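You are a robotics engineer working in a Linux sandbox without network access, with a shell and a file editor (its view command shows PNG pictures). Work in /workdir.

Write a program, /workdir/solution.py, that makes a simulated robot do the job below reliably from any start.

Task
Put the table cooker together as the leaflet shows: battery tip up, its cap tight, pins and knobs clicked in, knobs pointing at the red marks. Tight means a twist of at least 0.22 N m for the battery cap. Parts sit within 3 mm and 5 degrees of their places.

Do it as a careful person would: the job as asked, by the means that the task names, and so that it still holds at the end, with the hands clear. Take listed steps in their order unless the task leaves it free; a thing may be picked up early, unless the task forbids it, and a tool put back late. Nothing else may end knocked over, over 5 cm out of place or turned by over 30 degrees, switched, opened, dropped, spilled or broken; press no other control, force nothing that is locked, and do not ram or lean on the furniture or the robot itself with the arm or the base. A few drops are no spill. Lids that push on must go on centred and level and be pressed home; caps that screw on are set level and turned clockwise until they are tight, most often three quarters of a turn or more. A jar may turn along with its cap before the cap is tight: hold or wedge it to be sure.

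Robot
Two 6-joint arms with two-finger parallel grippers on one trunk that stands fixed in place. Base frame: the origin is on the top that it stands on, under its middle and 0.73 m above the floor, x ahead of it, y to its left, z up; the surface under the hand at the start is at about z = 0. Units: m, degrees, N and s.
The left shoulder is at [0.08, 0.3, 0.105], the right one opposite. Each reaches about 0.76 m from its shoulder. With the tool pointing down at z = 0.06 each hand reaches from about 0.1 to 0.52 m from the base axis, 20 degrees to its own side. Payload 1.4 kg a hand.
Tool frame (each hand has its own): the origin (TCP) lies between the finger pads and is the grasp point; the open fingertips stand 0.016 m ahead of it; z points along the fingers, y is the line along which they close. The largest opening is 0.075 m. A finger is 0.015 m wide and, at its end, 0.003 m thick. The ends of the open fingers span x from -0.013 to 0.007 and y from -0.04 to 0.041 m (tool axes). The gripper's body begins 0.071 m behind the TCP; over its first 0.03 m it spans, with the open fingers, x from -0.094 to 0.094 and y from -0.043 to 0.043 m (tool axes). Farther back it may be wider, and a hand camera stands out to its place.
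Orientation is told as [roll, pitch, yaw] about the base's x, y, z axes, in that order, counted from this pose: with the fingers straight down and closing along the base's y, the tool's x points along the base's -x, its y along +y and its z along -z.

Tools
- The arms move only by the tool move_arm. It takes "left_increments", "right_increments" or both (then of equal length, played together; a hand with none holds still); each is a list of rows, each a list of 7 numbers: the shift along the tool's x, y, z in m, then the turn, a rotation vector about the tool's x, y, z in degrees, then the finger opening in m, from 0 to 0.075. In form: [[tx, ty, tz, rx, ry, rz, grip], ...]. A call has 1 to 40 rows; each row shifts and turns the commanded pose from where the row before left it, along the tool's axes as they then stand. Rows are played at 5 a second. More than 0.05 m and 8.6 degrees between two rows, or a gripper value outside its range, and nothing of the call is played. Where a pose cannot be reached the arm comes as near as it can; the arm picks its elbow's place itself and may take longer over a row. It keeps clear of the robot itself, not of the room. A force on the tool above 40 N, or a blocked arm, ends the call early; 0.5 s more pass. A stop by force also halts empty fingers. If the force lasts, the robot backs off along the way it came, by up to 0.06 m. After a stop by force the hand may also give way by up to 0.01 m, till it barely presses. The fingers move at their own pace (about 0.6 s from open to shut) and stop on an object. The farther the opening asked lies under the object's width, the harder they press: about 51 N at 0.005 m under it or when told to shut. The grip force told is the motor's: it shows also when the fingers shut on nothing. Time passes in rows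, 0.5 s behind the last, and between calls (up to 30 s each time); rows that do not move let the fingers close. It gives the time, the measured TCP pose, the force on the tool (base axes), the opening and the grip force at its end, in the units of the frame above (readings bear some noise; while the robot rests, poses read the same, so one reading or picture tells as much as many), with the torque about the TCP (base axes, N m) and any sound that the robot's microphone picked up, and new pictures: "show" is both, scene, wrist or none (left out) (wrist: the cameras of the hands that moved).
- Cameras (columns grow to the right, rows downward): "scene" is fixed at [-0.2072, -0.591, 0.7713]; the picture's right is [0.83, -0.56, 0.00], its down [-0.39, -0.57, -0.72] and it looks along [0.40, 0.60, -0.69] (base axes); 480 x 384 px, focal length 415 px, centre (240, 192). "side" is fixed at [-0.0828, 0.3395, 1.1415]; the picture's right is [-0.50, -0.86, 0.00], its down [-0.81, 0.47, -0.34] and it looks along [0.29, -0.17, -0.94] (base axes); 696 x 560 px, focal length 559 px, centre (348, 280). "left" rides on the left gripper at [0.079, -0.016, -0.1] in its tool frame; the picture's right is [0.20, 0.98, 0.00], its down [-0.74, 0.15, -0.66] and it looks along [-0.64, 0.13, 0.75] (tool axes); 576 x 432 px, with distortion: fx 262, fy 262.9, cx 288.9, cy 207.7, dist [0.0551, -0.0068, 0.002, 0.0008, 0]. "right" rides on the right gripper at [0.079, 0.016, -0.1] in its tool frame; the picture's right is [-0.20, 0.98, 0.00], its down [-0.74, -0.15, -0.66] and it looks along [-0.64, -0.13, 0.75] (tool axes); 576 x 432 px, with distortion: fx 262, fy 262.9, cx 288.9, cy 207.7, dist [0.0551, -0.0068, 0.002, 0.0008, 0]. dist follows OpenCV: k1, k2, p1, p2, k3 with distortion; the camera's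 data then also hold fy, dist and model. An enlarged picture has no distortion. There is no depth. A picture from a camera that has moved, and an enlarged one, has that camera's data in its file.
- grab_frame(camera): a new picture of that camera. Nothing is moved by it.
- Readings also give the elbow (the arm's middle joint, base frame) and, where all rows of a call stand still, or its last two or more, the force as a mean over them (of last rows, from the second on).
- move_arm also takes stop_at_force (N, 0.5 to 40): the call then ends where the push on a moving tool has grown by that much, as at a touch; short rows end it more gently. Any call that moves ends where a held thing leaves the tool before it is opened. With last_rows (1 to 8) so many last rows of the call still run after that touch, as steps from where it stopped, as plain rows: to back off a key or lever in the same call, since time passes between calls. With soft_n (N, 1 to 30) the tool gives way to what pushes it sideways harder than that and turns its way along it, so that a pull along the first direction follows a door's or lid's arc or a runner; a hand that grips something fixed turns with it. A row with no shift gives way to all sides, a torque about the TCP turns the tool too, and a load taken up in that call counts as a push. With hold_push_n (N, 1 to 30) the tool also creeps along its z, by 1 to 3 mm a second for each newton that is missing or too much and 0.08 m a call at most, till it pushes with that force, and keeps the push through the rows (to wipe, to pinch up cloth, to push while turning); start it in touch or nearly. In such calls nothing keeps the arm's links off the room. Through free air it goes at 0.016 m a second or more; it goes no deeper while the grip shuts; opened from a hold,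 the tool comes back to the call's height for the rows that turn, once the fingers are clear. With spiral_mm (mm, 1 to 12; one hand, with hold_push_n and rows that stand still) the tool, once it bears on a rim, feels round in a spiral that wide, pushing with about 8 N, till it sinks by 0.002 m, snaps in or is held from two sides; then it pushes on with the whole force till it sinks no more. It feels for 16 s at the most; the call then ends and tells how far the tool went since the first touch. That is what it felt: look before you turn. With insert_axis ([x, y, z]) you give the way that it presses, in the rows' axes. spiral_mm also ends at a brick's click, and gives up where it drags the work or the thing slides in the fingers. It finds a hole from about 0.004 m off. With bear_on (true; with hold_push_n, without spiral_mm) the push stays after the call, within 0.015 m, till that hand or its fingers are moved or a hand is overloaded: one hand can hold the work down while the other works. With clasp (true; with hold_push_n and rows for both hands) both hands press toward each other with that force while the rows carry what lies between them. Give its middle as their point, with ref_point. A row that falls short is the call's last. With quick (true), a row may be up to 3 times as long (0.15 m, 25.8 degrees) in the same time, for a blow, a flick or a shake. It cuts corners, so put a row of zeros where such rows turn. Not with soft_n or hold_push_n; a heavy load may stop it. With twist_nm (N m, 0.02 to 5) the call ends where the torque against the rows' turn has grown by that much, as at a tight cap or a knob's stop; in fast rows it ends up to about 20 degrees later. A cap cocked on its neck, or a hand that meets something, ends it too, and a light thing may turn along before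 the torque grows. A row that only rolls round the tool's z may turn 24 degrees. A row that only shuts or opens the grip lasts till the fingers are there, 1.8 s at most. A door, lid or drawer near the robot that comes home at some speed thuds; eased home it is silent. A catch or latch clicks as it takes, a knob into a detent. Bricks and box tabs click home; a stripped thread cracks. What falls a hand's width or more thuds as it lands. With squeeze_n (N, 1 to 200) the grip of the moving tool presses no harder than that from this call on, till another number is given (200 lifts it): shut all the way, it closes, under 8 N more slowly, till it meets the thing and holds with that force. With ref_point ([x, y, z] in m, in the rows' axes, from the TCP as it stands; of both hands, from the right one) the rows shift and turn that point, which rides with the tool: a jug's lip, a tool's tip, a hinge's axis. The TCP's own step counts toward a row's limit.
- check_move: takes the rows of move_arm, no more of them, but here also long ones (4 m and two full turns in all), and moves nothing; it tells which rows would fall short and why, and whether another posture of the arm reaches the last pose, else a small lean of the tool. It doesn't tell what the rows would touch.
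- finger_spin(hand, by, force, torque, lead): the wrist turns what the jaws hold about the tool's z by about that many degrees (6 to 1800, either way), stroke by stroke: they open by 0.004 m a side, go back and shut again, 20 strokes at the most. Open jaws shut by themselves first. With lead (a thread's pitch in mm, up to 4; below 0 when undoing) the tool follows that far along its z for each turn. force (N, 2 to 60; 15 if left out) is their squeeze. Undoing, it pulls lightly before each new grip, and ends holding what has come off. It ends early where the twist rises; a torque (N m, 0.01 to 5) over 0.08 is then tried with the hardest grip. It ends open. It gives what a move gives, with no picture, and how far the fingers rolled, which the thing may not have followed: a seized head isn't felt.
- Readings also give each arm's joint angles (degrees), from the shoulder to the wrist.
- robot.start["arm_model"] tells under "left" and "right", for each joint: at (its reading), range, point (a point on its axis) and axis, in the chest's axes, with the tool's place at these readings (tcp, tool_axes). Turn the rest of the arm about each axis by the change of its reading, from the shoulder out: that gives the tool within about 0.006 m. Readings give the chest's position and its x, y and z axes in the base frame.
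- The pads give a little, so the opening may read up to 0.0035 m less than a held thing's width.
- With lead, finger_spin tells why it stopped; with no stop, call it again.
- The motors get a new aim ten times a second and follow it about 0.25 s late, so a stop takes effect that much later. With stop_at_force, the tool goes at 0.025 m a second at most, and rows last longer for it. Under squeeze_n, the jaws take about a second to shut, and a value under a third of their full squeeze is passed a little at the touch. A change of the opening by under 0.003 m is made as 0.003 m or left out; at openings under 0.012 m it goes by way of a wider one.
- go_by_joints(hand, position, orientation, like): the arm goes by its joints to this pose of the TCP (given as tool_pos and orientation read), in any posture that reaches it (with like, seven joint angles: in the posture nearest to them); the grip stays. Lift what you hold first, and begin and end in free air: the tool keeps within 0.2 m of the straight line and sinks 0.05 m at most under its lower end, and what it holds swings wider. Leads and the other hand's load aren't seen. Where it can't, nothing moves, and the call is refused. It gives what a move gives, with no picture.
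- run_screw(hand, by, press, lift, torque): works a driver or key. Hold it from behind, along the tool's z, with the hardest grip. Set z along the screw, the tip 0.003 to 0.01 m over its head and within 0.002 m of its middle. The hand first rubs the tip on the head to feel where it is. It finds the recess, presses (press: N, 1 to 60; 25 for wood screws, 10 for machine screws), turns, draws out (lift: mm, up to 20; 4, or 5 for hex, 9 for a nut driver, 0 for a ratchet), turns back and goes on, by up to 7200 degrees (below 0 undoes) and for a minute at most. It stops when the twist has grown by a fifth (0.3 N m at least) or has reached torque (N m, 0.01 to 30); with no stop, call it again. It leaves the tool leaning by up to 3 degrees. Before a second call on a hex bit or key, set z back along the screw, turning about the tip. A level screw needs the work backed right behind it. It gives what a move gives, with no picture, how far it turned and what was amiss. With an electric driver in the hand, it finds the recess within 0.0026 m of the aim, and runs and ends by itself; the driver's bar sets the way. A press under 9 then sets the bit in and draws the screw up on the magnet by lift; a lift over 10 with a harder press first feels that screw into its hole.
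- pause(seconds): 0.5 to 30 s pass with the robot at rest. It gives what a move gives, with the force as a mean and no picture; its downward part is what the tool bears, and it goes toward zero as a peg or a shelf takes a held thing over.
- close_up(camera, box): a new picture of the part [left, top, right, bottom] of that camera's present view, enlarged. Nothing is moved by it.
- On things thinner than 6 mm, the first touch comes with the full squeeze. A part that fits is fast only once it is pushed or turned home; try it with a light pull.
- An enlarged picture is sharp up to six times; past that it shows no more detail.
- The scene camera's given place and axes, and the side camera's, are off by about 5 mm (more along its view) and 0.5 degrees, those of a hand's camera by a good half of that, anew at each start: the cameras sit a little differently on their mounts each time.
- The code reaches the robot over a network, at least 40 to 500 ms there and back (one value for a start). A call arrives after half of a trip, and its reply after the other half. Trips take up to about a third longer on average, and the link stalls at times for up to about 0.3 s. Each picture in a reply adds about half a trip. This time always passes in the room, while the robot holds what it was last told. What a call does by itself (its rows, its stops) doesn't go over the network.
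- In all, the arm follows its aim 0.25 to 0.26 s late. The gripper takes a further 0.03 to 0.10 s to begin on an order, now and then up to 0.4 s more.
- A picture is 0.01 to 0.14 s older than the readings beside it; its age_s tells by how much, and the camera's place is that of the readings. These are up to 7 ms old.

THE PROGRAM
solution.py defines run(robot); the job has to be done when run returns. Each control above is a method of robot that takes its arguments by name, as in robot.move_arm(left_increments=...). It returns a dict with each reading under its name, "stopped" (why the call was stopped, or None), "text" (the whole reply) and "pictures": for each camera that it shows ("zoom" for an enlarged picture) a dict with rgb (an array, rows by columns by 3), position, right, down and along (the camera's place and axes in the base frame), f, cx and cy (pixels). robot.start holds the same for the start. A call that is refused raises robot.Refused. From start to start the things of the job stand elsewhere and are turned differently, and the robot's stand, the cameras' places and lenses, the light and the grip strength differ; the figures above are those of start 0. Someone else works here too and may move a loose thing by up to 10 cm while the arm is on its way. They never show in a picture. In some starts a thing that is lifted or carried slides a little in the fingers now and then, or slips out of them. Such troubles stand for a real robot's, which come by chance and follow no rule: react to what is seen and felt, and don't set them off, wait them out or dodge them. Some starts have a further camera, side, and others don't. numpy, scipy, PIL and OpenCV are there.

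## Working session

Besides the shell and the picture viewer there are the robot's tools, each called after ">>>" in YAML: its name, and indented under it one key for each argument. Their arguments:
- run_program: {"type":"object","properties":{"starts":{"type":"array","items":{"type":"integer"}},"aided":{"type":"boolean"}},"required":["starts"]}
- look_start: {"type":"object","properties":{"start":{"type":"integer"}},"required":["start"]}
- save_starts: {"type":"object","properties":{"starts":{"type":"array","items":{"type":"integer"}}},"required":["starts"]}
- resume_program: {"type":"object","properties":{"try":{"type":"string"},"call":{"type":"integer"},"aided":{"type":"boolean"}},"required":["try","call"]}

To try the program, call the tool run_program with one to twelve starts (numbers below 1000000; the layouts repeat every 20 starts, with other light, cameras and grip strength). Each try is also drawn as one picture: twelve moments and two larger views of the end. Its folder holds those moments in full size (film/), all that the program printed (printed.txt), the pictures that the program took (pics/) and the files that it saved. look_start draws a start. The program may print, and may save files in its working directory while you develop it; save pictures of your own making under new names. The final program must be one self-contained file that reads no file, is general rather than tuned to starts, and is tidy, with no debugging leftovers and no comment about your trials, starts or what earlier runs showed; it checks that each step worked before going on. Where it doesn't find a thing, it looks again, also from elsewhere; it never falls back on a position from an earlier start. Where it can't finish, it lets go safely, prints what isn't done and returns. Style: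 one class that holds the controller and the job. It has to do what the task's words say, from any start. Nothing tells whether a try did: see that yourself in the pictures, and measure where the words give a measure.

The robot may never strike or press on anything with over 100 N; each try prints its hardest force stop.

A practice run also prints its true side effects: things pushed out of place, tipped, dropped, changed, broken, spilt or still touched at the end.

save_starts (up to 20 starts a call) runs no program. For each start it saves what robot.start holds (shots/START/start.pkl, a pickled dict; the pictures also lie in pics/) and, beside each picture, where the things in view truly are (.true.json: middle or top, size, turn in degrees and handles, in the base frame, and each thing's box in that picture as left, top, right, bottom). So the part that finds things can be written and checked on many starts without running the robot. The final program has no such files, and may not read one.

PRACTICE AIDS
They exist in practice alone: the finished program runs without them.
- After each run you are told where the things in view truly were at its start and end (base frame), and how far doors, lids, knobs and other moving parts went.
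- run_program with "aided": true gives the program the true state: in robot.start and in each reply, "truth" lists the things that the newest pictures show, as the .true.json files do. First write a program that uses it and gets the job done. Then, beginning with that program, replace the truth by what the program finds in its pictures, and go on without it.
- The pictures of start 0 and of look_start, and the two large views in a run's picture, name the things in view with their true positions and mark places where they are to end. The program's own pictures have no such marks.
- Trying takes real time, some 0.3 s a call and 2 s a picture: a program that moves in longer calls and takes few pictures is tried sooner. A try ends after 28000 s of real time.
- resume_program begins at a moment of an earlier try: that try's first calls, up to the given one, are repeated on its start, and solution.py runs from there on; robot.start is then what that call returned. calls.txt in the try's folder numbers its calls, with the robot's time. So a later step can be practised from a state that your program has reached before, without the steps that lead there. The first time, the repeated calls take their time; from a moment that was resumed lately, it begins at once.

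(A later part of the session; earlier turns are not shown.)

```bash
cd /workdir; ls; ls dev dev/src; wc -l dev/src/* dev/*.py
```

```text
dev
pics
runs
shots
solution.py
start0
dev:
V16.pkl
__pycache__
build.py
cal1.py
cal2.py
cal3.py
cal4.py
cal5.py
cfg.json
debug.py
dev_run.py
ease_an.py
ed.py
ex.py
exper.py
f1.py
f2.py
f3.py
f4.py
f5.py
f6.py
f7.py
geo.py
job.py
kin.py
lg.py
m_cooker.py
m_parts.py
ovl.py
ovs.py
pl.py
pl2.py
raw.py
refine.py
selfan.py
shape.py
show.py
src
stats.py
sv.py
truth.py

dev/src:
1_base.py
2_solids.py
3_shapes.py
4_vision.py
5_colour.py
6_class.py
7_survey.py
8_search.py
9a_plan.py
9b_handle.py
   164 dev/src/1_base.py
   208 dev/src/2_solids.py
   275 dev/src/3_shapes.py
   144 dev/src/4_vision.py
   129 dev/src/5_colour.py
   368 dev/src/6_class.py
   171 dev/src/7_survey.py
   176 dev/src/8_search.py
   175 dev/src/9a_plan.py
   344 dev/src/9b_handle.py
     2 dev/build.py
    13 dev/cal1.py
    26 dev/cal2.py
    24 dev/cal3.py
    28 dev/cal4.py
    42 dev/cal5.py
    93 dev/debug.py
    57 dev/dev_run.py
    15 dev/ease_an.py
     8 dev/ed.py
    52 dev/ex.py
    62 dev/exper.py
    19 dev/f1.py
    15 dev/f2.py
     8 dev/f3.py
    26 dev/f4.py
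    32 dev/f5.py
    25 dev/f6.py
    23 dev/f7.py
   142 dev/geo.py
  2154 dev/job.py
    68 dev/kin.py
    21 dev/lg.py
    12 dev/m_cooker.py
    84 dev/m_parts.py
     5 dev/ovl.py
     5 dev/ovs.py
    33 dev/pl.py
    26 dev/pl2.py
    10 dev/raw.py
    51 dev/refine.py
    21 dev/selfan.py
    38 dev/shape.py
    18 dev/show.py
    18 dev/stats.py
    10 dev/sv.py
     7 dev/truth.py
  5447 total
```

```bash
cd /workdir/dev; cat src/1_base.py src/2_solids.py
```

```text
"""Put the table cooker together as its leaflet shows.

The hand cameras find the things by colour and measure them by fitting their
edges. Views of the cooker calibrate both arms. Each part is then fetched with
a planned grasp, lined up over its seat, eased in and checked in a picture.
Lengths are in metres and angles in radians; shapes are drawn in millimetres.
"""
import re
from contextlib import suppress
from itertools import product
from types import SimpleNamespace as Record

import cv2
import numpy as np
from scipy.optimize import least_squares
from scipy.sparse.csgraph import dijkstra
from scipy.spatial import ConvexHull, cKDTree
from scipy.spatial.transform import Rotation

MM, DEG = 1e-3, np.pi / 180
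X, Y, Z = np.eye(3)
norm, inv = np.linalg.norm, np.linalg.inv


# ---------------------------------------------------------------- poses

def pose(R=np.eye(3), p=(0, 0, 0)):
    p = np.asarray(p, float)
    T = np.zeros(np.broadcast_shapes(R.shape[:-2], p.shape[:-1]) + (4, 4))
    T[..., :3, :3], T[..., :3, 3], T[..., 3, 3] = R, p, 1
    return T


def shift(x=0, y=0, z=0):
    return pose(p=np.stack(np.broadcast_arrays(x, y, z), -1))


def turn(axis, angle):
    """Rotation about the x, y or z axis (0, 1, 2), as a pose."""
    T = pose(p=np.zeros(np.shape(angle) + (3,)))
    i, j = (axis + 1) % 3, (axis + 2) % 3
    T[..., i, i] = T[..., j, j] = np.cos(angle)
    T[..., j, i], T[..., i, j] = np.sin(angle), -np.sin(angle)
    return T


def apply(T, points):
    return np.asarray(points) @ np.swapaxes(T[..., :3, :3], -1, -2) + (
        T[:3, 3] if T.ndim == 2 else T[..., None, :3, 3])


def nudge(T, step):
    """T moved by a shift and a rotation vector in its own axes."""
    return T @ pose(Rotation.from_rotvec(step[..., 3:]).as_matrix(), step[..., :3])


def offset(A, B):
    """The nudge that takes A to B."""
    D = inv(A) @ B
    return np.concatenate([D[..., :3, 3], Rotation.from_matrix(D[..., :3, :3]).as_rotvec()], -1)


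def swing(a, b):
    """The shortest rotation that takes direction a to direction b."""
    axis = np.cross(a, b)
    angle = np.arctan2(norm(axis), a @ b)
    return pose(Rotation.from_rotvec(axis / (norm(axis) + 1e-12) * angle).as_matrix())


def yaw_of(T):
    return np.arctan2(T[1, 0], T[0, 0])


def upright(T, z=0):
    return shift(T[0, 3], T[1, 3], z) @ turn(2, yaw_of(T))


def raised(tools, height):
    """Tool poses drawn back by a height, as nearly upward as the plane of the fingers allows."""
    up = Z - tools[..., 2:3, 1] * tools[..., :3, 1]
    return pose(p=up * np.asarray(height)[..., None] / norm(up, axis=-1, keepdims=True)) @ tools


def carry_over(T):
    """Matrix that expresses a small nudge of a frame in the frame T inside it."""
    R, p = T[:3, :3], T[:3, 3]
    return np.block([[R.T, R.T @ np.cross(np.eye(3), p).T], [np.zeros((3, 3)), R.T]])


def spread(shifts, turns, frame=np.eye(4)):
    """Covariance of a pose that is uncertain by so many mm and degrees in the given frame."""
    sigma = np.r_[np.ones(3) * shifts * MM, np.ones(3) * turns * DEG]
    A = carry_over(inv(frame)) * sigma
    return A @ A.T


# ---------------------------------------------------------------- the arms

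SHOULDER = {'left': shift(.06, .3, .105), 'right': shift(.06, -.3, .105)}
UPPER_ARM, FOREARM, WRIST_LINK, ELBOW_BEND = .264, .2522, .074, 13.76 * DEG
WRIST_IN_TOOL = np.array([-.044, 0, -.1663])
DOWN = turn(1, np.pi)
JOINT_MIN = np.radians([-148, -88, 2, -88, -88, -118])
JOINT_MAX = np.radians([148, 118, 175, 88, 88, 118])
STIFFNESS = np.array([80, 80, 80, 10, 10, 10.])
OPEN = .075


def links(root, q):
    """Frames of the turret, upper arm, forearm, wrist and tool."""
    q0, q1, q2, q3, q4, q5 = np.moveaxis(q, -1, 0)
    turret = root @ turn(2, q0)
    upper = turret @ shift(.02) @ turn(1, q1 - np.pi / 2)
    fore = upper @ shift(UPPER_ARM) @ turn(1, q2 - ELBOW_BEND)
    wrist = fore @ shift(FOREARM) @ turn(1, q3 + ELBOW_BEND - np.pi / 2) @ shift(z=-WRIST_LINK)
    tool = wrist @ turn(0, -q4) @ turn(2, -q5) @ DOWN @ pose(p=-WRIST_IN_TOOL)
    return turret, upper, fore, wrist, tool


def forward(root, q):
    return links(root, q)[-1]


def inverse(root, T):
    """Joint angles for tool poses, and how far they stay inside their limits."""
    T = inv(root) @ T
    wrist = T[..., :3, 3] + T[..., :3, :3] @ WRIST_IN_TOOL
    q0 = np.arctan2(wrist[..., 1], wrist[..., 0])
    M = turn(2, -q0) @ T @ DOWN
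    pitch = np.arctan2(M[..., 0, 2], M[..., 2, 2])
    q4 = np.arcsin(np.clip(M[..., 1, 2], -1, 1))
    q5 = -np.arctan2(M[..., 1, 0], M[..., 1, 1])
    radius = norm(wrist[..., :2], axis=-1)
    r, z = radius - .02 + WRIST_LINK * np.sin(pitch), wrist[..., 2] + WRIST_LINK * np.cos(pitch)
    cosine = (r * r + z * z - UPPER_ARM ** 2 - FOREARM ** 2) / (2 * UPPER_ARM * FOREARM)
    bend = np.arccos(np.clip(cosine, -1, 1))
    q1 = np.pi / 2 - np.arctan2(z, r) - np.arctan2(FOREARM * np.sin(bend),
                                                   UPPER_ARM + FOREARM * np.cos(bend))
    q2 = bend + ELBOW_BEND
    q = np.stack([q0, q1, q2, pitch + np.pi - q1 - q2, q4, q5], -1)
    room = np.minimum(q - JOINT_MIN, JOINT_MAX - q).min(-1)
    return q, np.minimum.reduce([room, bend - .3, 10 * (radius - .06)])


def push_lead(root, q, point):
    """How far the joints must be led beyond postures for a point of the tool to push down with one newton."""
    heights = apply(forward(root, q[..., None, :] + 1e-6 * np.eye(7, 6)), point[None])[..., 0, 2]
    return (heights[..., 6:] - heights[..., :6]) / 1e-6 / STIFFNESS


def shake(sizes):
    """Rows of a quick to and fro in all joints, in dead bands, that end on a zero."""
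    return (sizes * np.resize([0, 1, 0, -1], len(sizes))[::-1])[:, None] * [1.3, 1, -1, 1, 1, 1]


def dead_band(q):
    """How far friction lets each joint trail its command; it grows with the load."""
    turret, upper, fore, wrist, _ = links(np.eye(4), q)
    shoulder, elbow, hand = [(link - turret)[:3, 3] @ turret[:3, 0] for link in (upper, fore, wrist)]
    at_elbow = 21 * (hand - elbow)
    at_shoulder = at_elbow + 31 * (elbow - shoulder)
    return np.radians([.3, .17 + .13 * abs(at_shoulder), .17 + .13 * abs(at_elbow), .75, .8, .7])


# ---------------------------------------------------------------- solids

def turned(profile, colour, at=(0, 0), smooth=()):
    """Solid of revolution; the smooth corners of its profile show only as an outline."""
    V, at = np.array(profile, float) * MM, np.array([*at, 0]) * MM
    r, z = V[:, 0].max(), V[:, 1]
    return Record(profile=V, at=at, smooth=smooth, colour=colour, planes=None,
                  low=at + [-r, -r, z.min()], high=at + [r, r, z.max()])


def tube(inner, outer, bottom, top, chamfer=0, inner_chamfer=0, foot_chamfer=0):
    corners = [(inner, bottom), (outer - foot_chamfer, bottom), (outer, bottom + foot_chamfer),
               (outer, top - chamfer), (outer - chamfer, top), (inner + inner_chamfer, top),
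               (inner, top - inner_chamfer)]
    return list(dict.fromkeys(corners))


def block(points, colour=None, creases=True):
    """Convex solid; each edge is held as its two ends and the normals of its two faces."""
    P = np.array(points, float) * MM
    hull = ConvexHull(P)
    normals = hull.equations[:, :3]
    edges = [[P[face[k - 1]], P[face[k - 2]], normals[i], normals[j]]
             for i, face in enumerate(hull.simplices) for k, j in enumerate(hull.neighbors[i])
             if j > i and normals[i] @ normals[j] < .9999]
    edges = np.array(edges)
    return Record(profile=None, planes=np.unique(hull.equations.round(7), axis=0), edges=edges,
                  sharp=creases & ((edges[:, 2] * edges[:, 3]).sum(1) < .9), colour=colour,
                  low=P.min(0), high=P.max(0))


def keep_edges(solid, which):
    solid.edges, solid.sharp = solid.edges[which], solid.sharp[which]


def joined(first, second):
    """Two blocks that share a face, without the seam between them."""
    ends = [cKDTree(s.edges[:, :2].reshape(-1, 3)) for s in (second, first)]
    for s, other in zip((first, second), ends):
        keep_edges(s, other.query(s.edges[:, :2])[0].max(1) > 1e-6)
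    return [first, second]


def patch(corners, z, colour=None):
    """A flat mark on a level face."""
    s = block([(x, y, z + d) for x, y in corners for d in (-.02, .02)], colour)
    keep_edges(s, s.edges[:, :2, 2].min(1) > z * MM)
    return s


def box(xs, ys, zs, chamfer=0):
    sides = np.array([xs, ys, zs], float)
    inset = sides + [chamfer, -chamfer]
    return [p for k in range(3) for p in product(*np.where(np.arange(3)[:, None] == k, sides, inset))]


def slab(xs, ys, zs, radius, bevel):
    """Corners of a box with rounded upright edges and a bevelled top."""
    centres = [(xs[1] - radius, ys[1] - radius), (xs[0] + radius, ys[1] - radius),
               (xs[0] + radius, ys[0] + radius), (xs[1] - radius, ys[0] + radius)]
    levels = [(radius, zs[0]), (radius, zs[1] - bevel), (radius - bevel, zs[1])]
    return [(x + r * np.cos(a), y + r * np.sin(a), z) for k, (x, y) in enumerate(centres)
            for a in np.linspace(k, k + 1, 5) * np.pi / 2 for r, z in levels]


def plate(polygon, half_thickness, chamfer):
    """For each corner of a polygon in x and z, the four corners of a chamfered plate."""
    P = np.array(polygon, float)
    D = np.roll(P, -1, 0) - P
    N = D[:, ::-1] * [-1, 1] / norm(D, axis=1)[:, None]
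    M = np.roll(N, 1, 0)
    inset = P + chamfer * (N + M) / (1 + (N * M).sum(1))[:, None]
    return np.array([[(x, s * y, z) for (x, z), y in ((p, half_thickness - chamfer), (q, half_thickness))
                      for s in (1, -1)] for p, q in zip(P, inset)])


def moved(solids, T):
    """Copies of solids at an upright pose."""
    copies = [Record(**vars(s)) for s in solids]
    for s in copies:
        if s.profile is None:
            s.planes = s.planes @ inv(T)
            s.edges = np.concatenate([apply(T, s.edges[:, :2]), s.edges[:, 2:] @ T[:3, :3].T], 1)
            ends = apply(T, list(product(*zip(s.low, s.high))))
            s.low, s.high = ends.min(0), ends.max(0)
        else:
            step = apply(T, s.at) - s.at
            s.at, s.low, s.high = s.at + step, s.low + step, s.high + step
    return copies


def bounds(solids):
    return np.min([s.low for s in solids], 0), np.max([s.high for s in solids], 0)


def box_distance(low, high, points):
    return norm(np.maximum(np.maximum(low - points, points - high), 0), axis=-1)


def distance(solids, points):
    """Signed distance of points from the solids; a lower bound where they are far off."""
    best = np.full(len(points), np.inf)
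    for s in solids:
        d = box_distance(s.low, s.high, points)
        near = d < .07
        if s.profile is None:
            outside = (points[near] @ s.planes[:, :3].T + s.planes[:, 3]).max(1)
            d[near] = np.where(outside > 0, np.maximum(outside, d[near]), outside)
        else:
            local = points[near] - s.at
            P = np.c_[norm(local[:, :2], axis=1), local[:, 2]][:, None] - s.profile
            D = np.roll(s.profile, -1, 0) - s.profile
            t = np.clip((P * D).sum(2) / (D * D).sum(1), 0, 1)
            crossed = ((P[..., 1] >= 0) != (P[..., 1] >= D[:, 1])) & (
                (P[..., 0] * D[:, 1] - P[..., 1] * D[:, 0]) * D[:, 1] < 0)
            d[near] = norm(P - t[..., None] * D, axis=2).min(1) * (1 - 2 * (crossed.sum(1) % 2))
        best = np.minimum(best, d)
    return best


@np.errstate(all='ignore')
def cast(solids, origins, rays, near=0.):
    """Where in (near, 1) the rays origin + t * ray first hit, and which solid (-1: none)."""
    origins, near = np.broadcast_to(origins, rays.shape), np.broadcast_to(near, len(rays))
    best, which = np.ones(len(rays)), np.full(len(rays), -1)
    for k, s in enumerate(solids):
        a, b = (s.low - 1e-6 - origins) / rays, (s.high + 1e-6 - origins) / rays
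        i = np.flatnonzero(np.maximum(np.minimum(a, b).max(1), near)
                           < np.minimum(np.maximum(a, b).min(1), best))
        if not len(i):
            continue
        if s.profile is None:
            slope = rays[i] @ s.planes[:, :3].T
            t = -(origins[i] @ s.planes[:, :3].T + s.planes[:, 3]) / slope
            enter = np.maximum(np.where(slope < 0, t, -np.inf).max(1), near[i])
            t = np.where(enter < np.where(slope >= 0, t, np.inf).min(1) - 1e-5, enter, np.inf)
        else:
            t = profile_hits(s.profile, origins[i] - s.at, rays[i])
            t = np.where(t > near[i, None], t, np.inf).min(1)
        i, t = i[t < best[i]], t[t < best[i]]
        best[i], which[i] = t, k
    return best, which


def profile_hits(V, origins, rays):
    """Where rays meet each flat or conical face of a turned solid (inf: nowhere)."""
    D = np.roll(V, -1, 0) - V
    flat = abs(D[:, 1]) < 1e-7
    A, B, C = [(u[:, :2] * v[:, :2]).sum(1)[:, None]
               for u, v in ((rays, rays), (origins, rays), (origins, origins))]
    z, dz = origins[:, 2:], rays[:, 2:]
    t = (V[flat, 1] - z) / dz
    along = (np.sqrt(A * t * t + 2 * B * t + C) - V[flat, 0]) / D[flat, 0]
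    hits = [np.where((along >= 0) & (along <= 1), t, np.inf)]
    V, D = V[~flat], D[~flat]
    r, dr = V[:, 0] + D[:, 0] / D[:, 1] * (z - V[:, 1]), D[:, 0] / D[:, 1] * dz
    a, b, c = A - dr * dr, B - r * dr, C - r * r
    root = np.sqrt(b * b - a * c)
    for t in ((-b - root) / a, (-b + root) / a):
        along = (z + t * dz - V[:, 1]) / D[:, 1]
        hits.append(np.where((along >= 0) & (along <= 1) & (root > 1e-7), t, np.inf))
    return np.hstack(hits)


def in_sight(scenery, points, eye):
    """Which points no (solids, pose) of the scenery hides from the eye."""
    free = np.ones(len(points), bool)
    for solids, T in scenery:
        P = apply(inv(T), points[free])
        rays = apply(inv(T), eye) - P
        free[free] = cast(solids, P, rays, .25 * MM / norm(rays, axis=1))[1] < 0
    return free


def outline(solids, eye, step):
    """Points, tangents and edge numbers along the edges that face the eye."""
    pieces = []

    def add_line(a, b):
        count = int(norm(b - a) / step + .5)
        t = (np.arange(count)[:, None] + .5) / max(count, 1)
        pieces.append((a + t * (b - a), np.tile((b - a) / norm(b - a), (count, 1))))

    for s in solids:
        if s.profile is None:
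            front, back = [((eye - s.edges[:, 0]) * s.edges[:, j]).sum(1) > 0 for j in (2, 3)]
            for a, b, _, _ in s.edges[(front ^ back) | (front & s.sharp)]:
                add_line(a, b)
            continue
        c, D = eye - s.at, np.roll(s.profile, -1, 0) - s.profile
        N = D[:, ::-1] * [1, -1]
        for i, (r, z) in enumerate(s.profile):
            if r > 0:
                angles = np.linspace(0, 2 * np.pi, max(int(2 * np.pi * r / step), 12), endpoint=False)
                U = np.c_[np.cos(angles), np.sin(angles), 0 * angles]
                front, back = [n[0] * (U @ c - r) + n[1] * (c[2] - z) > 0 for n in (N[i - 1], N[i])]
                U = U[front ^ back if i in s.smooth else front | back]
                pieces.append((s.at + U * r + z * Z, np.cross(Z, U)))
            if abs(D[i, 1]) > 1.2 * MM and 2 * r + D[i, 0] > 0:
                grazing = (r - N[i, 1] * (c[2] - z) / N[i, 0]) / (norm(c[:2]) + 1e-9)
                for sign in (1, -1) if abs(grazing) < 1 else ():
                    a = np.arctan2(c[1], c[0]) + sign * np.arccos(grazing)
                    B = np.array([[np.cos(a), np.sin(a), 0], Z])
                    add_line(s.at + s.profile[i] @ B, s.at + (s.profile[i] + D[i]) @ B)
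    points, tangents = map(np.vstack, zip(*pieces))
    return points, tangents, np.repeat(np.arange(len(pieces)), [len(p) for p, _ in pieces])
```

```bash
cd /workdir/dev; cat src/3_shapes.py
```

```text
# ---------------------------------------------------------------- the things

TOP = 56
COPPER_SOCKET, WHITE_SOCKET = (-26, 26), (-26, -26)
NECK, TIMER, GAS = (66.1, -137), (-4, -137), (-62, -137)
LEDGES = [(-76, -96), (-35, -105), (30, -105), (76, -92), (-33, -155), (30, -153), (-77, 70), (77, 70)]


def cooker_shape():
    """Origin on the table under the burner, x toward the gas inlet."""
    solids = [block(slab((-100, 100), (-177, 93), (8, TOP), 14, 1.5), 'light'),
              turned(tube(0, 46, TOP, TOP + 5, 1.55), 'light'),
              turned(tube(0, 6.9, TOP + 5, TOP + 30.8, 1.2), 'brass'),
              turned(tube(17.1, 19.45, TOP, TOP + 9.2, .45), 'dark', NECK)]
    for at, colour in ((COPPER_SOCKET, 'copper'), (WHITE_SOCKET, 'light')):
        solids.append(turned(tube(3.05, 6.95, TOP + 5, TOP + 15, .8, .85), colour, at))
    for x, y in (TIMER, GAS):
        solids += [turned(tube(0, 11, TOP, TOP + 4, 1), 'light', (x, y)),
                   turned(tube(0, 3.9, TOP + 4, TOP + 21.9, .8), 'brass', (x, y)),
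                   patch([(x + 23.1, y), (x + 29.1, y - 4.8), (x + 29.1, y + 4.8)], TOP, 'red')]
    return solids


def guard_shape():
    solids = [turned(tube(66.4, 70.5, 0, 22), 'dark')]
    for T in turn(2, np.arange(4) * np.pi / 2):
        slot = apply(T, box((53.6, 64.2), (-3.3, 3.3), (0, 0)))
        solids += [block(apply(T, box((50, 66.9), (-7.5, 7.5), (0, 22))), 'dark'),
                   patch(slot[:, :2], 22, 'dark')]
    return solids


def rest_shape():
    """Origin under the tenon, x along the arm."""
    side = plate([(-7.7, 15.2), (10.7, 15.2), (10.5, 42.5), (30.2, 48.9), (30.2, 56), (-4.4, 56), (-9.4, 51)], 3, .8)
    leg, arm = [block(np.vstack(side[i]), 'dark') for i in ([0, 1, 2, 5, 6], [2, 3, 4, 5])]
    return joined(leg, arm) + [block(box((-5, 5), (-3, 3), (0, 15.3)), 'dark')]


def knob_shape(colour):
    """x along the white stripe."""
    return [turned(tube(0, 16, 0, 11.7, .9), colour), turned(tube(0, 15.2, 11.7, 13.7, .5, 0, .5), colour),
            block(box((-14.8, 14.8), (-4.5, 4.5), (11.6, 26.7), 1.45), colour),
            patch(list(product((2.9, 13.65), (-1.4, 1.4))), 26.7, 'light')]


def pin_shape(colour, tip, length):
    return [turned([(0, 0), (2.2, 0), (3, .8), (3, 9), (0, 9)], None),
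            turned(tube(0, 5.5, 9, 29.2, .8, 0, .8), colour), turned(tube(0, tip, 29.2, length), None)]


SHAPES = {
    'cooker': cooker_shape(),
    'rack': [block(slab((-154.7, 79.2), (-47.3, 16.5), (0, 18.7), 5.5, .85), 'brown')],
    'drip pan': [turned([(47.15, 0), (73.1, 0), (73.1, 9.6), (79.5, 18), (78.2, 18), (72.4, 9.6),
                         (72.4, 1.3), (47.15, 1.3)], 'light')],
    'copper pin': pin_shape('copper', 2.4, 36.8),
    'white pin': pin_shape('light', 1, 34.8),
    'burner head': [turned([(7.45, 0), (27, 0), (28, 1), (28, 15), (27, 16), (20, 16), (20, 19.3),
                            (19.3, 20), (17.7, 20), (17, 19.3), (17, 16), (8.45, 16), (7.45, 15)], 'light')],
    'flame ring': [turned(tube(20.3, 28.8, 0, 12, .85, .85, .9), 'brass')],
    'crown': [turned(tube(7.45, 13, 0, 22, .8, .8, .8), 'brass')],
    'ring cover': [turned([(18.5, 5), (28, 5), (29.5, 6.5), (29.5, 10.5), (28, 12), (18.5, 12), (17, 10.5), (17, 6.5)], 'dark'),
                   turned(tube(17, 19.5, 0, 5), 'dark')],
    'crown cover': [turned(tube(0, 14.5, 6, 14, 1.5, 0, 1.5), 'dark'), turned(tube(0, 6.75, 0, 6), 'dark')],
    'wind guard': guard_shape(),
    'pot rest': rest_shape(),
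    'battery': [turned(tube(0, 16.65, 0, 42), 'blue'), turned(tube(0, 16.65, 42, 59, .5), 'brass'),
                turned(tube(0, 4.5, 59, 61), None)],
    'cap': [turned(tube(0, 23.05, 0, 18, .9), 'dark')],
    'collar': [turned(tube(11.55, 22, 0, 8, 1.8), 'light', smooth=(2, 3))],
    'black knob': knob_shape('dark'),
    'red knob': knob_shape('red'),
}
RACK_PITCH = 38 * MM
RACK_SLOTS = shift((np.arange(4) - 1.5) * RACK_PITCH, 0, 4 * MM) @ turn(2, -np.pi / 2)
FULL_RACK = SHAPES['rack'] + [solid for T in RACK_SLOTS for solid in moved(SHAPES['pot rest'], T)]

# The leaflet's steps: each part with its seat on the cooker (x, y, z in mm, and its turn in degrees).
STEPS = [('drip pan', 0, 0, TOP, 0), ('copper pin', *COPPER_SOCKET, 62, 0), ('white pin', *WHITE_SOCKET, 62, 0),
         ('burner head', 0, 0, 61, 0), ('flame ring', 0, 0, 77, 0), ('crown', 0, 0, 77, 0),
         ('ring cover', 0, 0, 84, 0), ('crown cover', 0, 0, 93, 0), ('wind guard', 0, 0, 57.3, 45),
         *[('pot rest', -61.2 * np.cos(a * DEG), -61.2 * np.sin(a * DEG), 64, a) for a in (45, 135, -135, -45)],
         ('battery', *NECK, 14.5, 0), ('cap', *NECK, 62, 0), ('collar', *TIMER, TOP, 0), ('collar', *GAS, TOP, 0),
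         ('black knob', *GAS, 64.5, 0), ('red knob', *TIMER, 64.5, 0)]
PINS, KNOBS = ('copper pin', 'white pin'), ('black knob', 'red knob')
LOOSE = ('drip pan', 'wind guard', 'pot rest')
TURN_STEP = {'wind guard': 90, 'pot rest': 360, 'black knob': 360, 'red knob': 360}


def symmetries(kind, T):
    """The poses that leave a part as it is at T."""
    step = TURN_STEP.get(kind, 10)
    return T @ turn(2, np.arange(0, 360, step) * DEG)


def unturned(kind, T, like):
    """The pose T of a round part, turned about its own axis as little as may be from another pose."""
    return T if kind in TURN_STEP else pose((swing(like[:3, 2], T[:3, 2]) @ like)[:3, :3], T[:3, 3])


def apart(kind, A, B, length, angle):
    """Whether two poses of a part differ by more than a length or an angle."""
    middle = pose(p=middle_of(kind))
    error = offset(A @ middle, unturned(kind, B, A) @ middle)
    return norm(error[:3]) > length or norm(error[3:]) > angle


def overlap(first, second):
    """Whether two things cannot both be where they are said to be."""
    depths = [distance(SHAPES[a.kind], apply(inv(a.T) @ b.T, middle_of(b.kind)[None]))[0]
              for a, b in ((first, second), (second, first))]
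    return min(depths) < -MM or first.kind == second.kind and norm((first.T - second.T)[:3, 3]) < .02


def lying_poses(kind):
    """The ways in which a loose part lies on the table."""
    if kind in PINS:
        heading, slope = np.array(list(product(range(0, 360, 20), (0, 22, -22)))).T * DEG
        return (shift(z=5.5 * MM + abs(slope) * .012) @ turn(2, heading) @ turn(1, np.pi / 2 + slope)
                @ pose(p=-middle_of(kind)))
    return turn(2, np.arange(0, 360 if kind in KNOBS else 90 if kind == 'wind guard' else 1, 15) * DEG)


def look_alikes(kind, T):
    """A pose, and the one end for end if the part looks much the same that way."""
    middle = pose(p=middle_of(kind))
    if kind in KNOBS or kind in PINS and T[2, 2] < .7:
        return [T, T @ middle @ turn(2 if kind in KNOBS else 0, np.pi) @ inv(middle)]
    return [T]


def middle_of(kind):
    return np.mean(bounds(SHAPES[kind]), 0)


def laid_down(kind, T):
    """A measured pose, set right by the table or the cooker's top if the part lies on it."""
    low = apply(T, SKINS[kind][:, :3])[:, 2].min()
    level = 0 if low < 8 * MM else TOP * MM
    if low > level + 8 * MM or abs(low - level) > 3 * MM and level or kind not in PINS and T[2, 2] < np.cos(5 * DEG):
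        return T
    if kind not in PINS:
        return upright(T, level)
    middle, heading, slope = apply(T, middle_of(kind)), np.arctan2(T[1, 2], T[0, 2]), -np.arcsin(T[2, 2])
    if abs(slope) < 8 * DEG:
        middle[2], slope = level + 5.5 * MM, 0
    return pose(p=middle) @ turn(2, heading) @ turn(1, np.pi / 2 + slope) @ pose(p=-middle_of(kind))


# The main colour and the width of each kind of loose part.
LOOKS = {kind: (SHAPES[kind][1 if kind in PINS else 0].colour, np.ptp(bounds(SHAPES[kind]), axis=0)[0])
         for kind, *_ in STEPS if kind != 'pot rest'}

# For each kind: at what heights over its seat it starts to engage and counts as in (mm), and its first push home (N).
FITS = {'drip pan': (15, 4.5, 0), 'copper pin': (9, 10.5, 23), 'white pin': (9, 10.5, 23), 'burner head': (26, 4, 0),
        'flame ring': (4, 2.5, 0), 'crown': (10, 4, 0), 'ring cover': (5, 3, 0), 'crown cover': (6, 3, 0),
        'wind guard': (17, 4.5, 0), 'pot rest': (15.5, 5, 0), 'battery': (51, 8, 0), 'cap': (4, 4.5, 0),
        'collar': (5, 2.5, 0), 'black knob': (13.5, 9, 28), 'red knob': (13.5, 9, 28)}
CAP_TWIST, CAP_TURNS = .3, 4

# For each round kind: the height of the finger tips on it, and its width there (mm).
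ROUND_GRIPS = {'burner head': (5, 56), 'flame ring': (2.5, 57.6), 'crown': (14.5, 26), 'ring cover': (6.3, 59),
               'crown cover': (7, 29), 'battery': (51, 33), 'cap': (5, 46), 'collar': (1.3, 44),
               'black knob': (2.5, 32), 'red knob': (2.5, 32)}


def pinch(frame, tilt, width, cost=0., lead=1., gap=9):
    """A grasp that closes along a frame's y with the finger tips at its origin, tilted camera side down."""
    corner = lead * 3.5 * np.clip(tilt / 30, -1, 1)
    rise = bool(lead) * (6.3 - abs(corner)) * np.sin(abs(tilt) * DEG)
    T = frame @ shift(z=rise * MM) @ DOWN @ turn(1, -tilt * DEG) @ shift((.7 - corner) * MM, 0, -16 * MM)
    return Record(T=T, width=width * MM, opening=min((width + 2 * gap) * MM, OPEN), cost=cost,
                  release=max(width + 7, 12.1) * MM)


def grasps_of(kind):
    """The ways to hold a part, as tool poses in its frame."""
    tilts, flips = (0, 10, -10, 20, -20, 30, -30, 38, 44, 50), turn(2, np.array([0, np.pi]))
    if kind in ROUND_GRIPS:
        (tips, width), best = ROUND_GRIPS[kind], 15 if kind == 'battery' else 0
        return [pinch(R @ shift(z=tips * MM), tilt, width, ((tilt - best) / 25) ** 2) for tilt in tilts
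                for R in turn(2, np.arange(0, 360 if kind in KNOBS else 1, 15) * DEG)]
    if kind == 'drip pan':
        flare = shift(0, 74 * MM, 10.8 * MM) @ turn(0, -27 * DEG)
        return [pinch(flare @ R, tilt, 2.5, (tilt / 20) ** 2, gap=7) for tilt in (0, 12, -12) for R in flips]
    if kind == 'wind guard':
        return [pinch(turn(2, a * DEG) @ shift(0, 68.4 * MM, 15.5 * MM) @ R, tilt, 4.3, (tilt / 25) ** 2, gap=3.9)
                for tilt in tilts for a in (25, 45, 65) for R in flips]
    if kind == 'pot rest':
        return [pinch(shift(2 * MM, 0, 32 * MM) @ R, tilt, 6, (tilt / 40) ** 2, gap=7)
                for tilt in range(-40, 51, 10) for R in flips]
    across = [pinch(shift(np.sign(tilt) * (depth - 6.3 * abs(np.cos(tilt * DEG))) * MM, 0,
                          (19 - 4.5 * np.cos(tilt * DEG)) * MM), tilt, 11, cost, lead=0, gap=gap)
              for depth, gap, cost, sizes in ((4.3, 5, 0, (35, 40, 45, 50, 60, 70, 80, 90, 100, 110, 120, 135)),
                                              (2.5, 3.5, 6, (55, 70, 90, 110)))
              for size in sizes for tilt in (size, -size)]
    length = 2 * middle_of(kind)[2] / MM
    ends = shift(z=length / 2 * MM) @ turn(0, np.pi / 2) @ flips
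    return across + [pinch(T @ shift(x * MM, 0, -3.5 * MM), 0, length, 2, gap=6) for x in (-2.5, 2.5) for T in ends]


GRASPS = {kind: grasps_of(kind) for kind in FITS}

# A finger's section at three heights: z, back x, front x, inner face (back, front), thickness.
FINGER = np.array([(16, -7, 5.6, 0, 0, 2.54), (-10.85, -28.3, 6, .4, -.3, 7.1),
                   (-55.5, -72.2, 5.7, 3.9, 2.5, 25.9)])
PALM = block(box((-95, 8), (-45, 45), (-100, -62)))


def finger_shapes(opening):
    """The two fingers in the tool frame."""
    levels = np.array([[(front, b, z), (front, thick, z), (back, a, z), (back, thick * (1 if z > 0 else .8), z)]
                       for z, back, front, a, b, thick in FINGER]) + Y * opening / 2 / MM
    solids = [block(np.vstack(levels[k:k + 2]) * [1, sign, 1], creases=False) for sign in (1, -1) for k in (0, 1)]
    for s in solids:
        heights = s.edges[:, :2, 2]
        keep_edges(s, (np.ptp(heights, axis=1) > MM) | (heights[:, 0] > 0))
    return solids


def beads(start, end, radius):
    """A row of balls (x, y, z, radius), given in mm."""
    count = int(norm(np.subtract(end, start)) / max(.8 * radius, 3)) + 2
    return np.c_[np.linspace(start, end, count), np.full(count, radius)] * MM


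def finger_balls():
    rows = []
    for z in (14.8, 12, 9, 5.5, 2, -2, -7, -13, -20, -28, -37, -47, -57):
        _, back, front, _, inner, outer = [np.interp(-z, -FINGER[:, 0], column) for column in FINGER.T]
        r = (outer - inner) / 2
        rows.append(beads((back + r, inner + r, z), (front - r, inner + r, z), r))
    return np.vstack(rows)


FINGER_BALLS = finger_balls()
LINK_BALLS = [beads((0, 0, -70), (15, 0, 5), 48),
              beads((70, 0, 0), (264, 0, 0), 44),
              np.vstack([beads((0, 0, 0), (40, 0, 50), 42), beads((70, 0, 42), (252, 0, 0), 38)]),
              np.vstack([beads((0, 0, 50), (0, 0, 0), 38), beads((40, 0, 0), (78, 0, 0), 38)]),
              np.vstack([beads((-44, 0, -170), (-44, 0, -115), 36), beads((-10, 0, -150), (75, 0, -125), 16),
                         beads((86, -14, -108), (86, 14, -108), 22)]
                        + [beads((-80, y, -82), (-8, y, -82), 23) for y in (-27, 0, 27)])]


def hand_balls(opening):
    finger = FINGER_BALLS + [0, opening / 2, 0, 0]
    return np.vstack([finger, finger * [1, -1, 1, 1], LINK_BALLS[-1]])


def skin(solids, step=5 * MM):
    """Balls of no size along the edges of a shape."""
    points = np.vstack([outline(solids, eye, step)[0] for eye in (Z + .01 * X, .01 * X - Z)])
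    points = points[np.unique((points / step).round(), axis=0, return_index=True)[1]]
    return np.c_[points, np.zeros(len(points))]


SKINS = {kind: skin(solids) for kind, solids in SHAPES.items()}


def place_balls(T, balls):
    centres = apply(T, balls[:, :3])
    return np.concatenate([centres, np.broadcast_to(balls[:, 3:], centres.shape[:-1] + (1,))], -1)


def own_gap(frames, hand):
    """For the link frames of postures, the least gap between the hand's balls and the arm's inner links."""
    fingers = 2 * len(FINGER_BALLS)
    outer = place_balls(frames[-1], np.vstack([hand[:fingers:9], hand[fingers:]]))
    inner = np.concatenate([place_balls(T, balls) for T, balls in zip(frames, LINK_BALLS[:3])], 1)[:, :-2]
    gaps = norm(outer[:, :, None, :3] - inner[:, None, :, :3], axis=3) - outer[..., 3:] - inner[:, None, :, 3]
    return gaps.min((1, 2))
```

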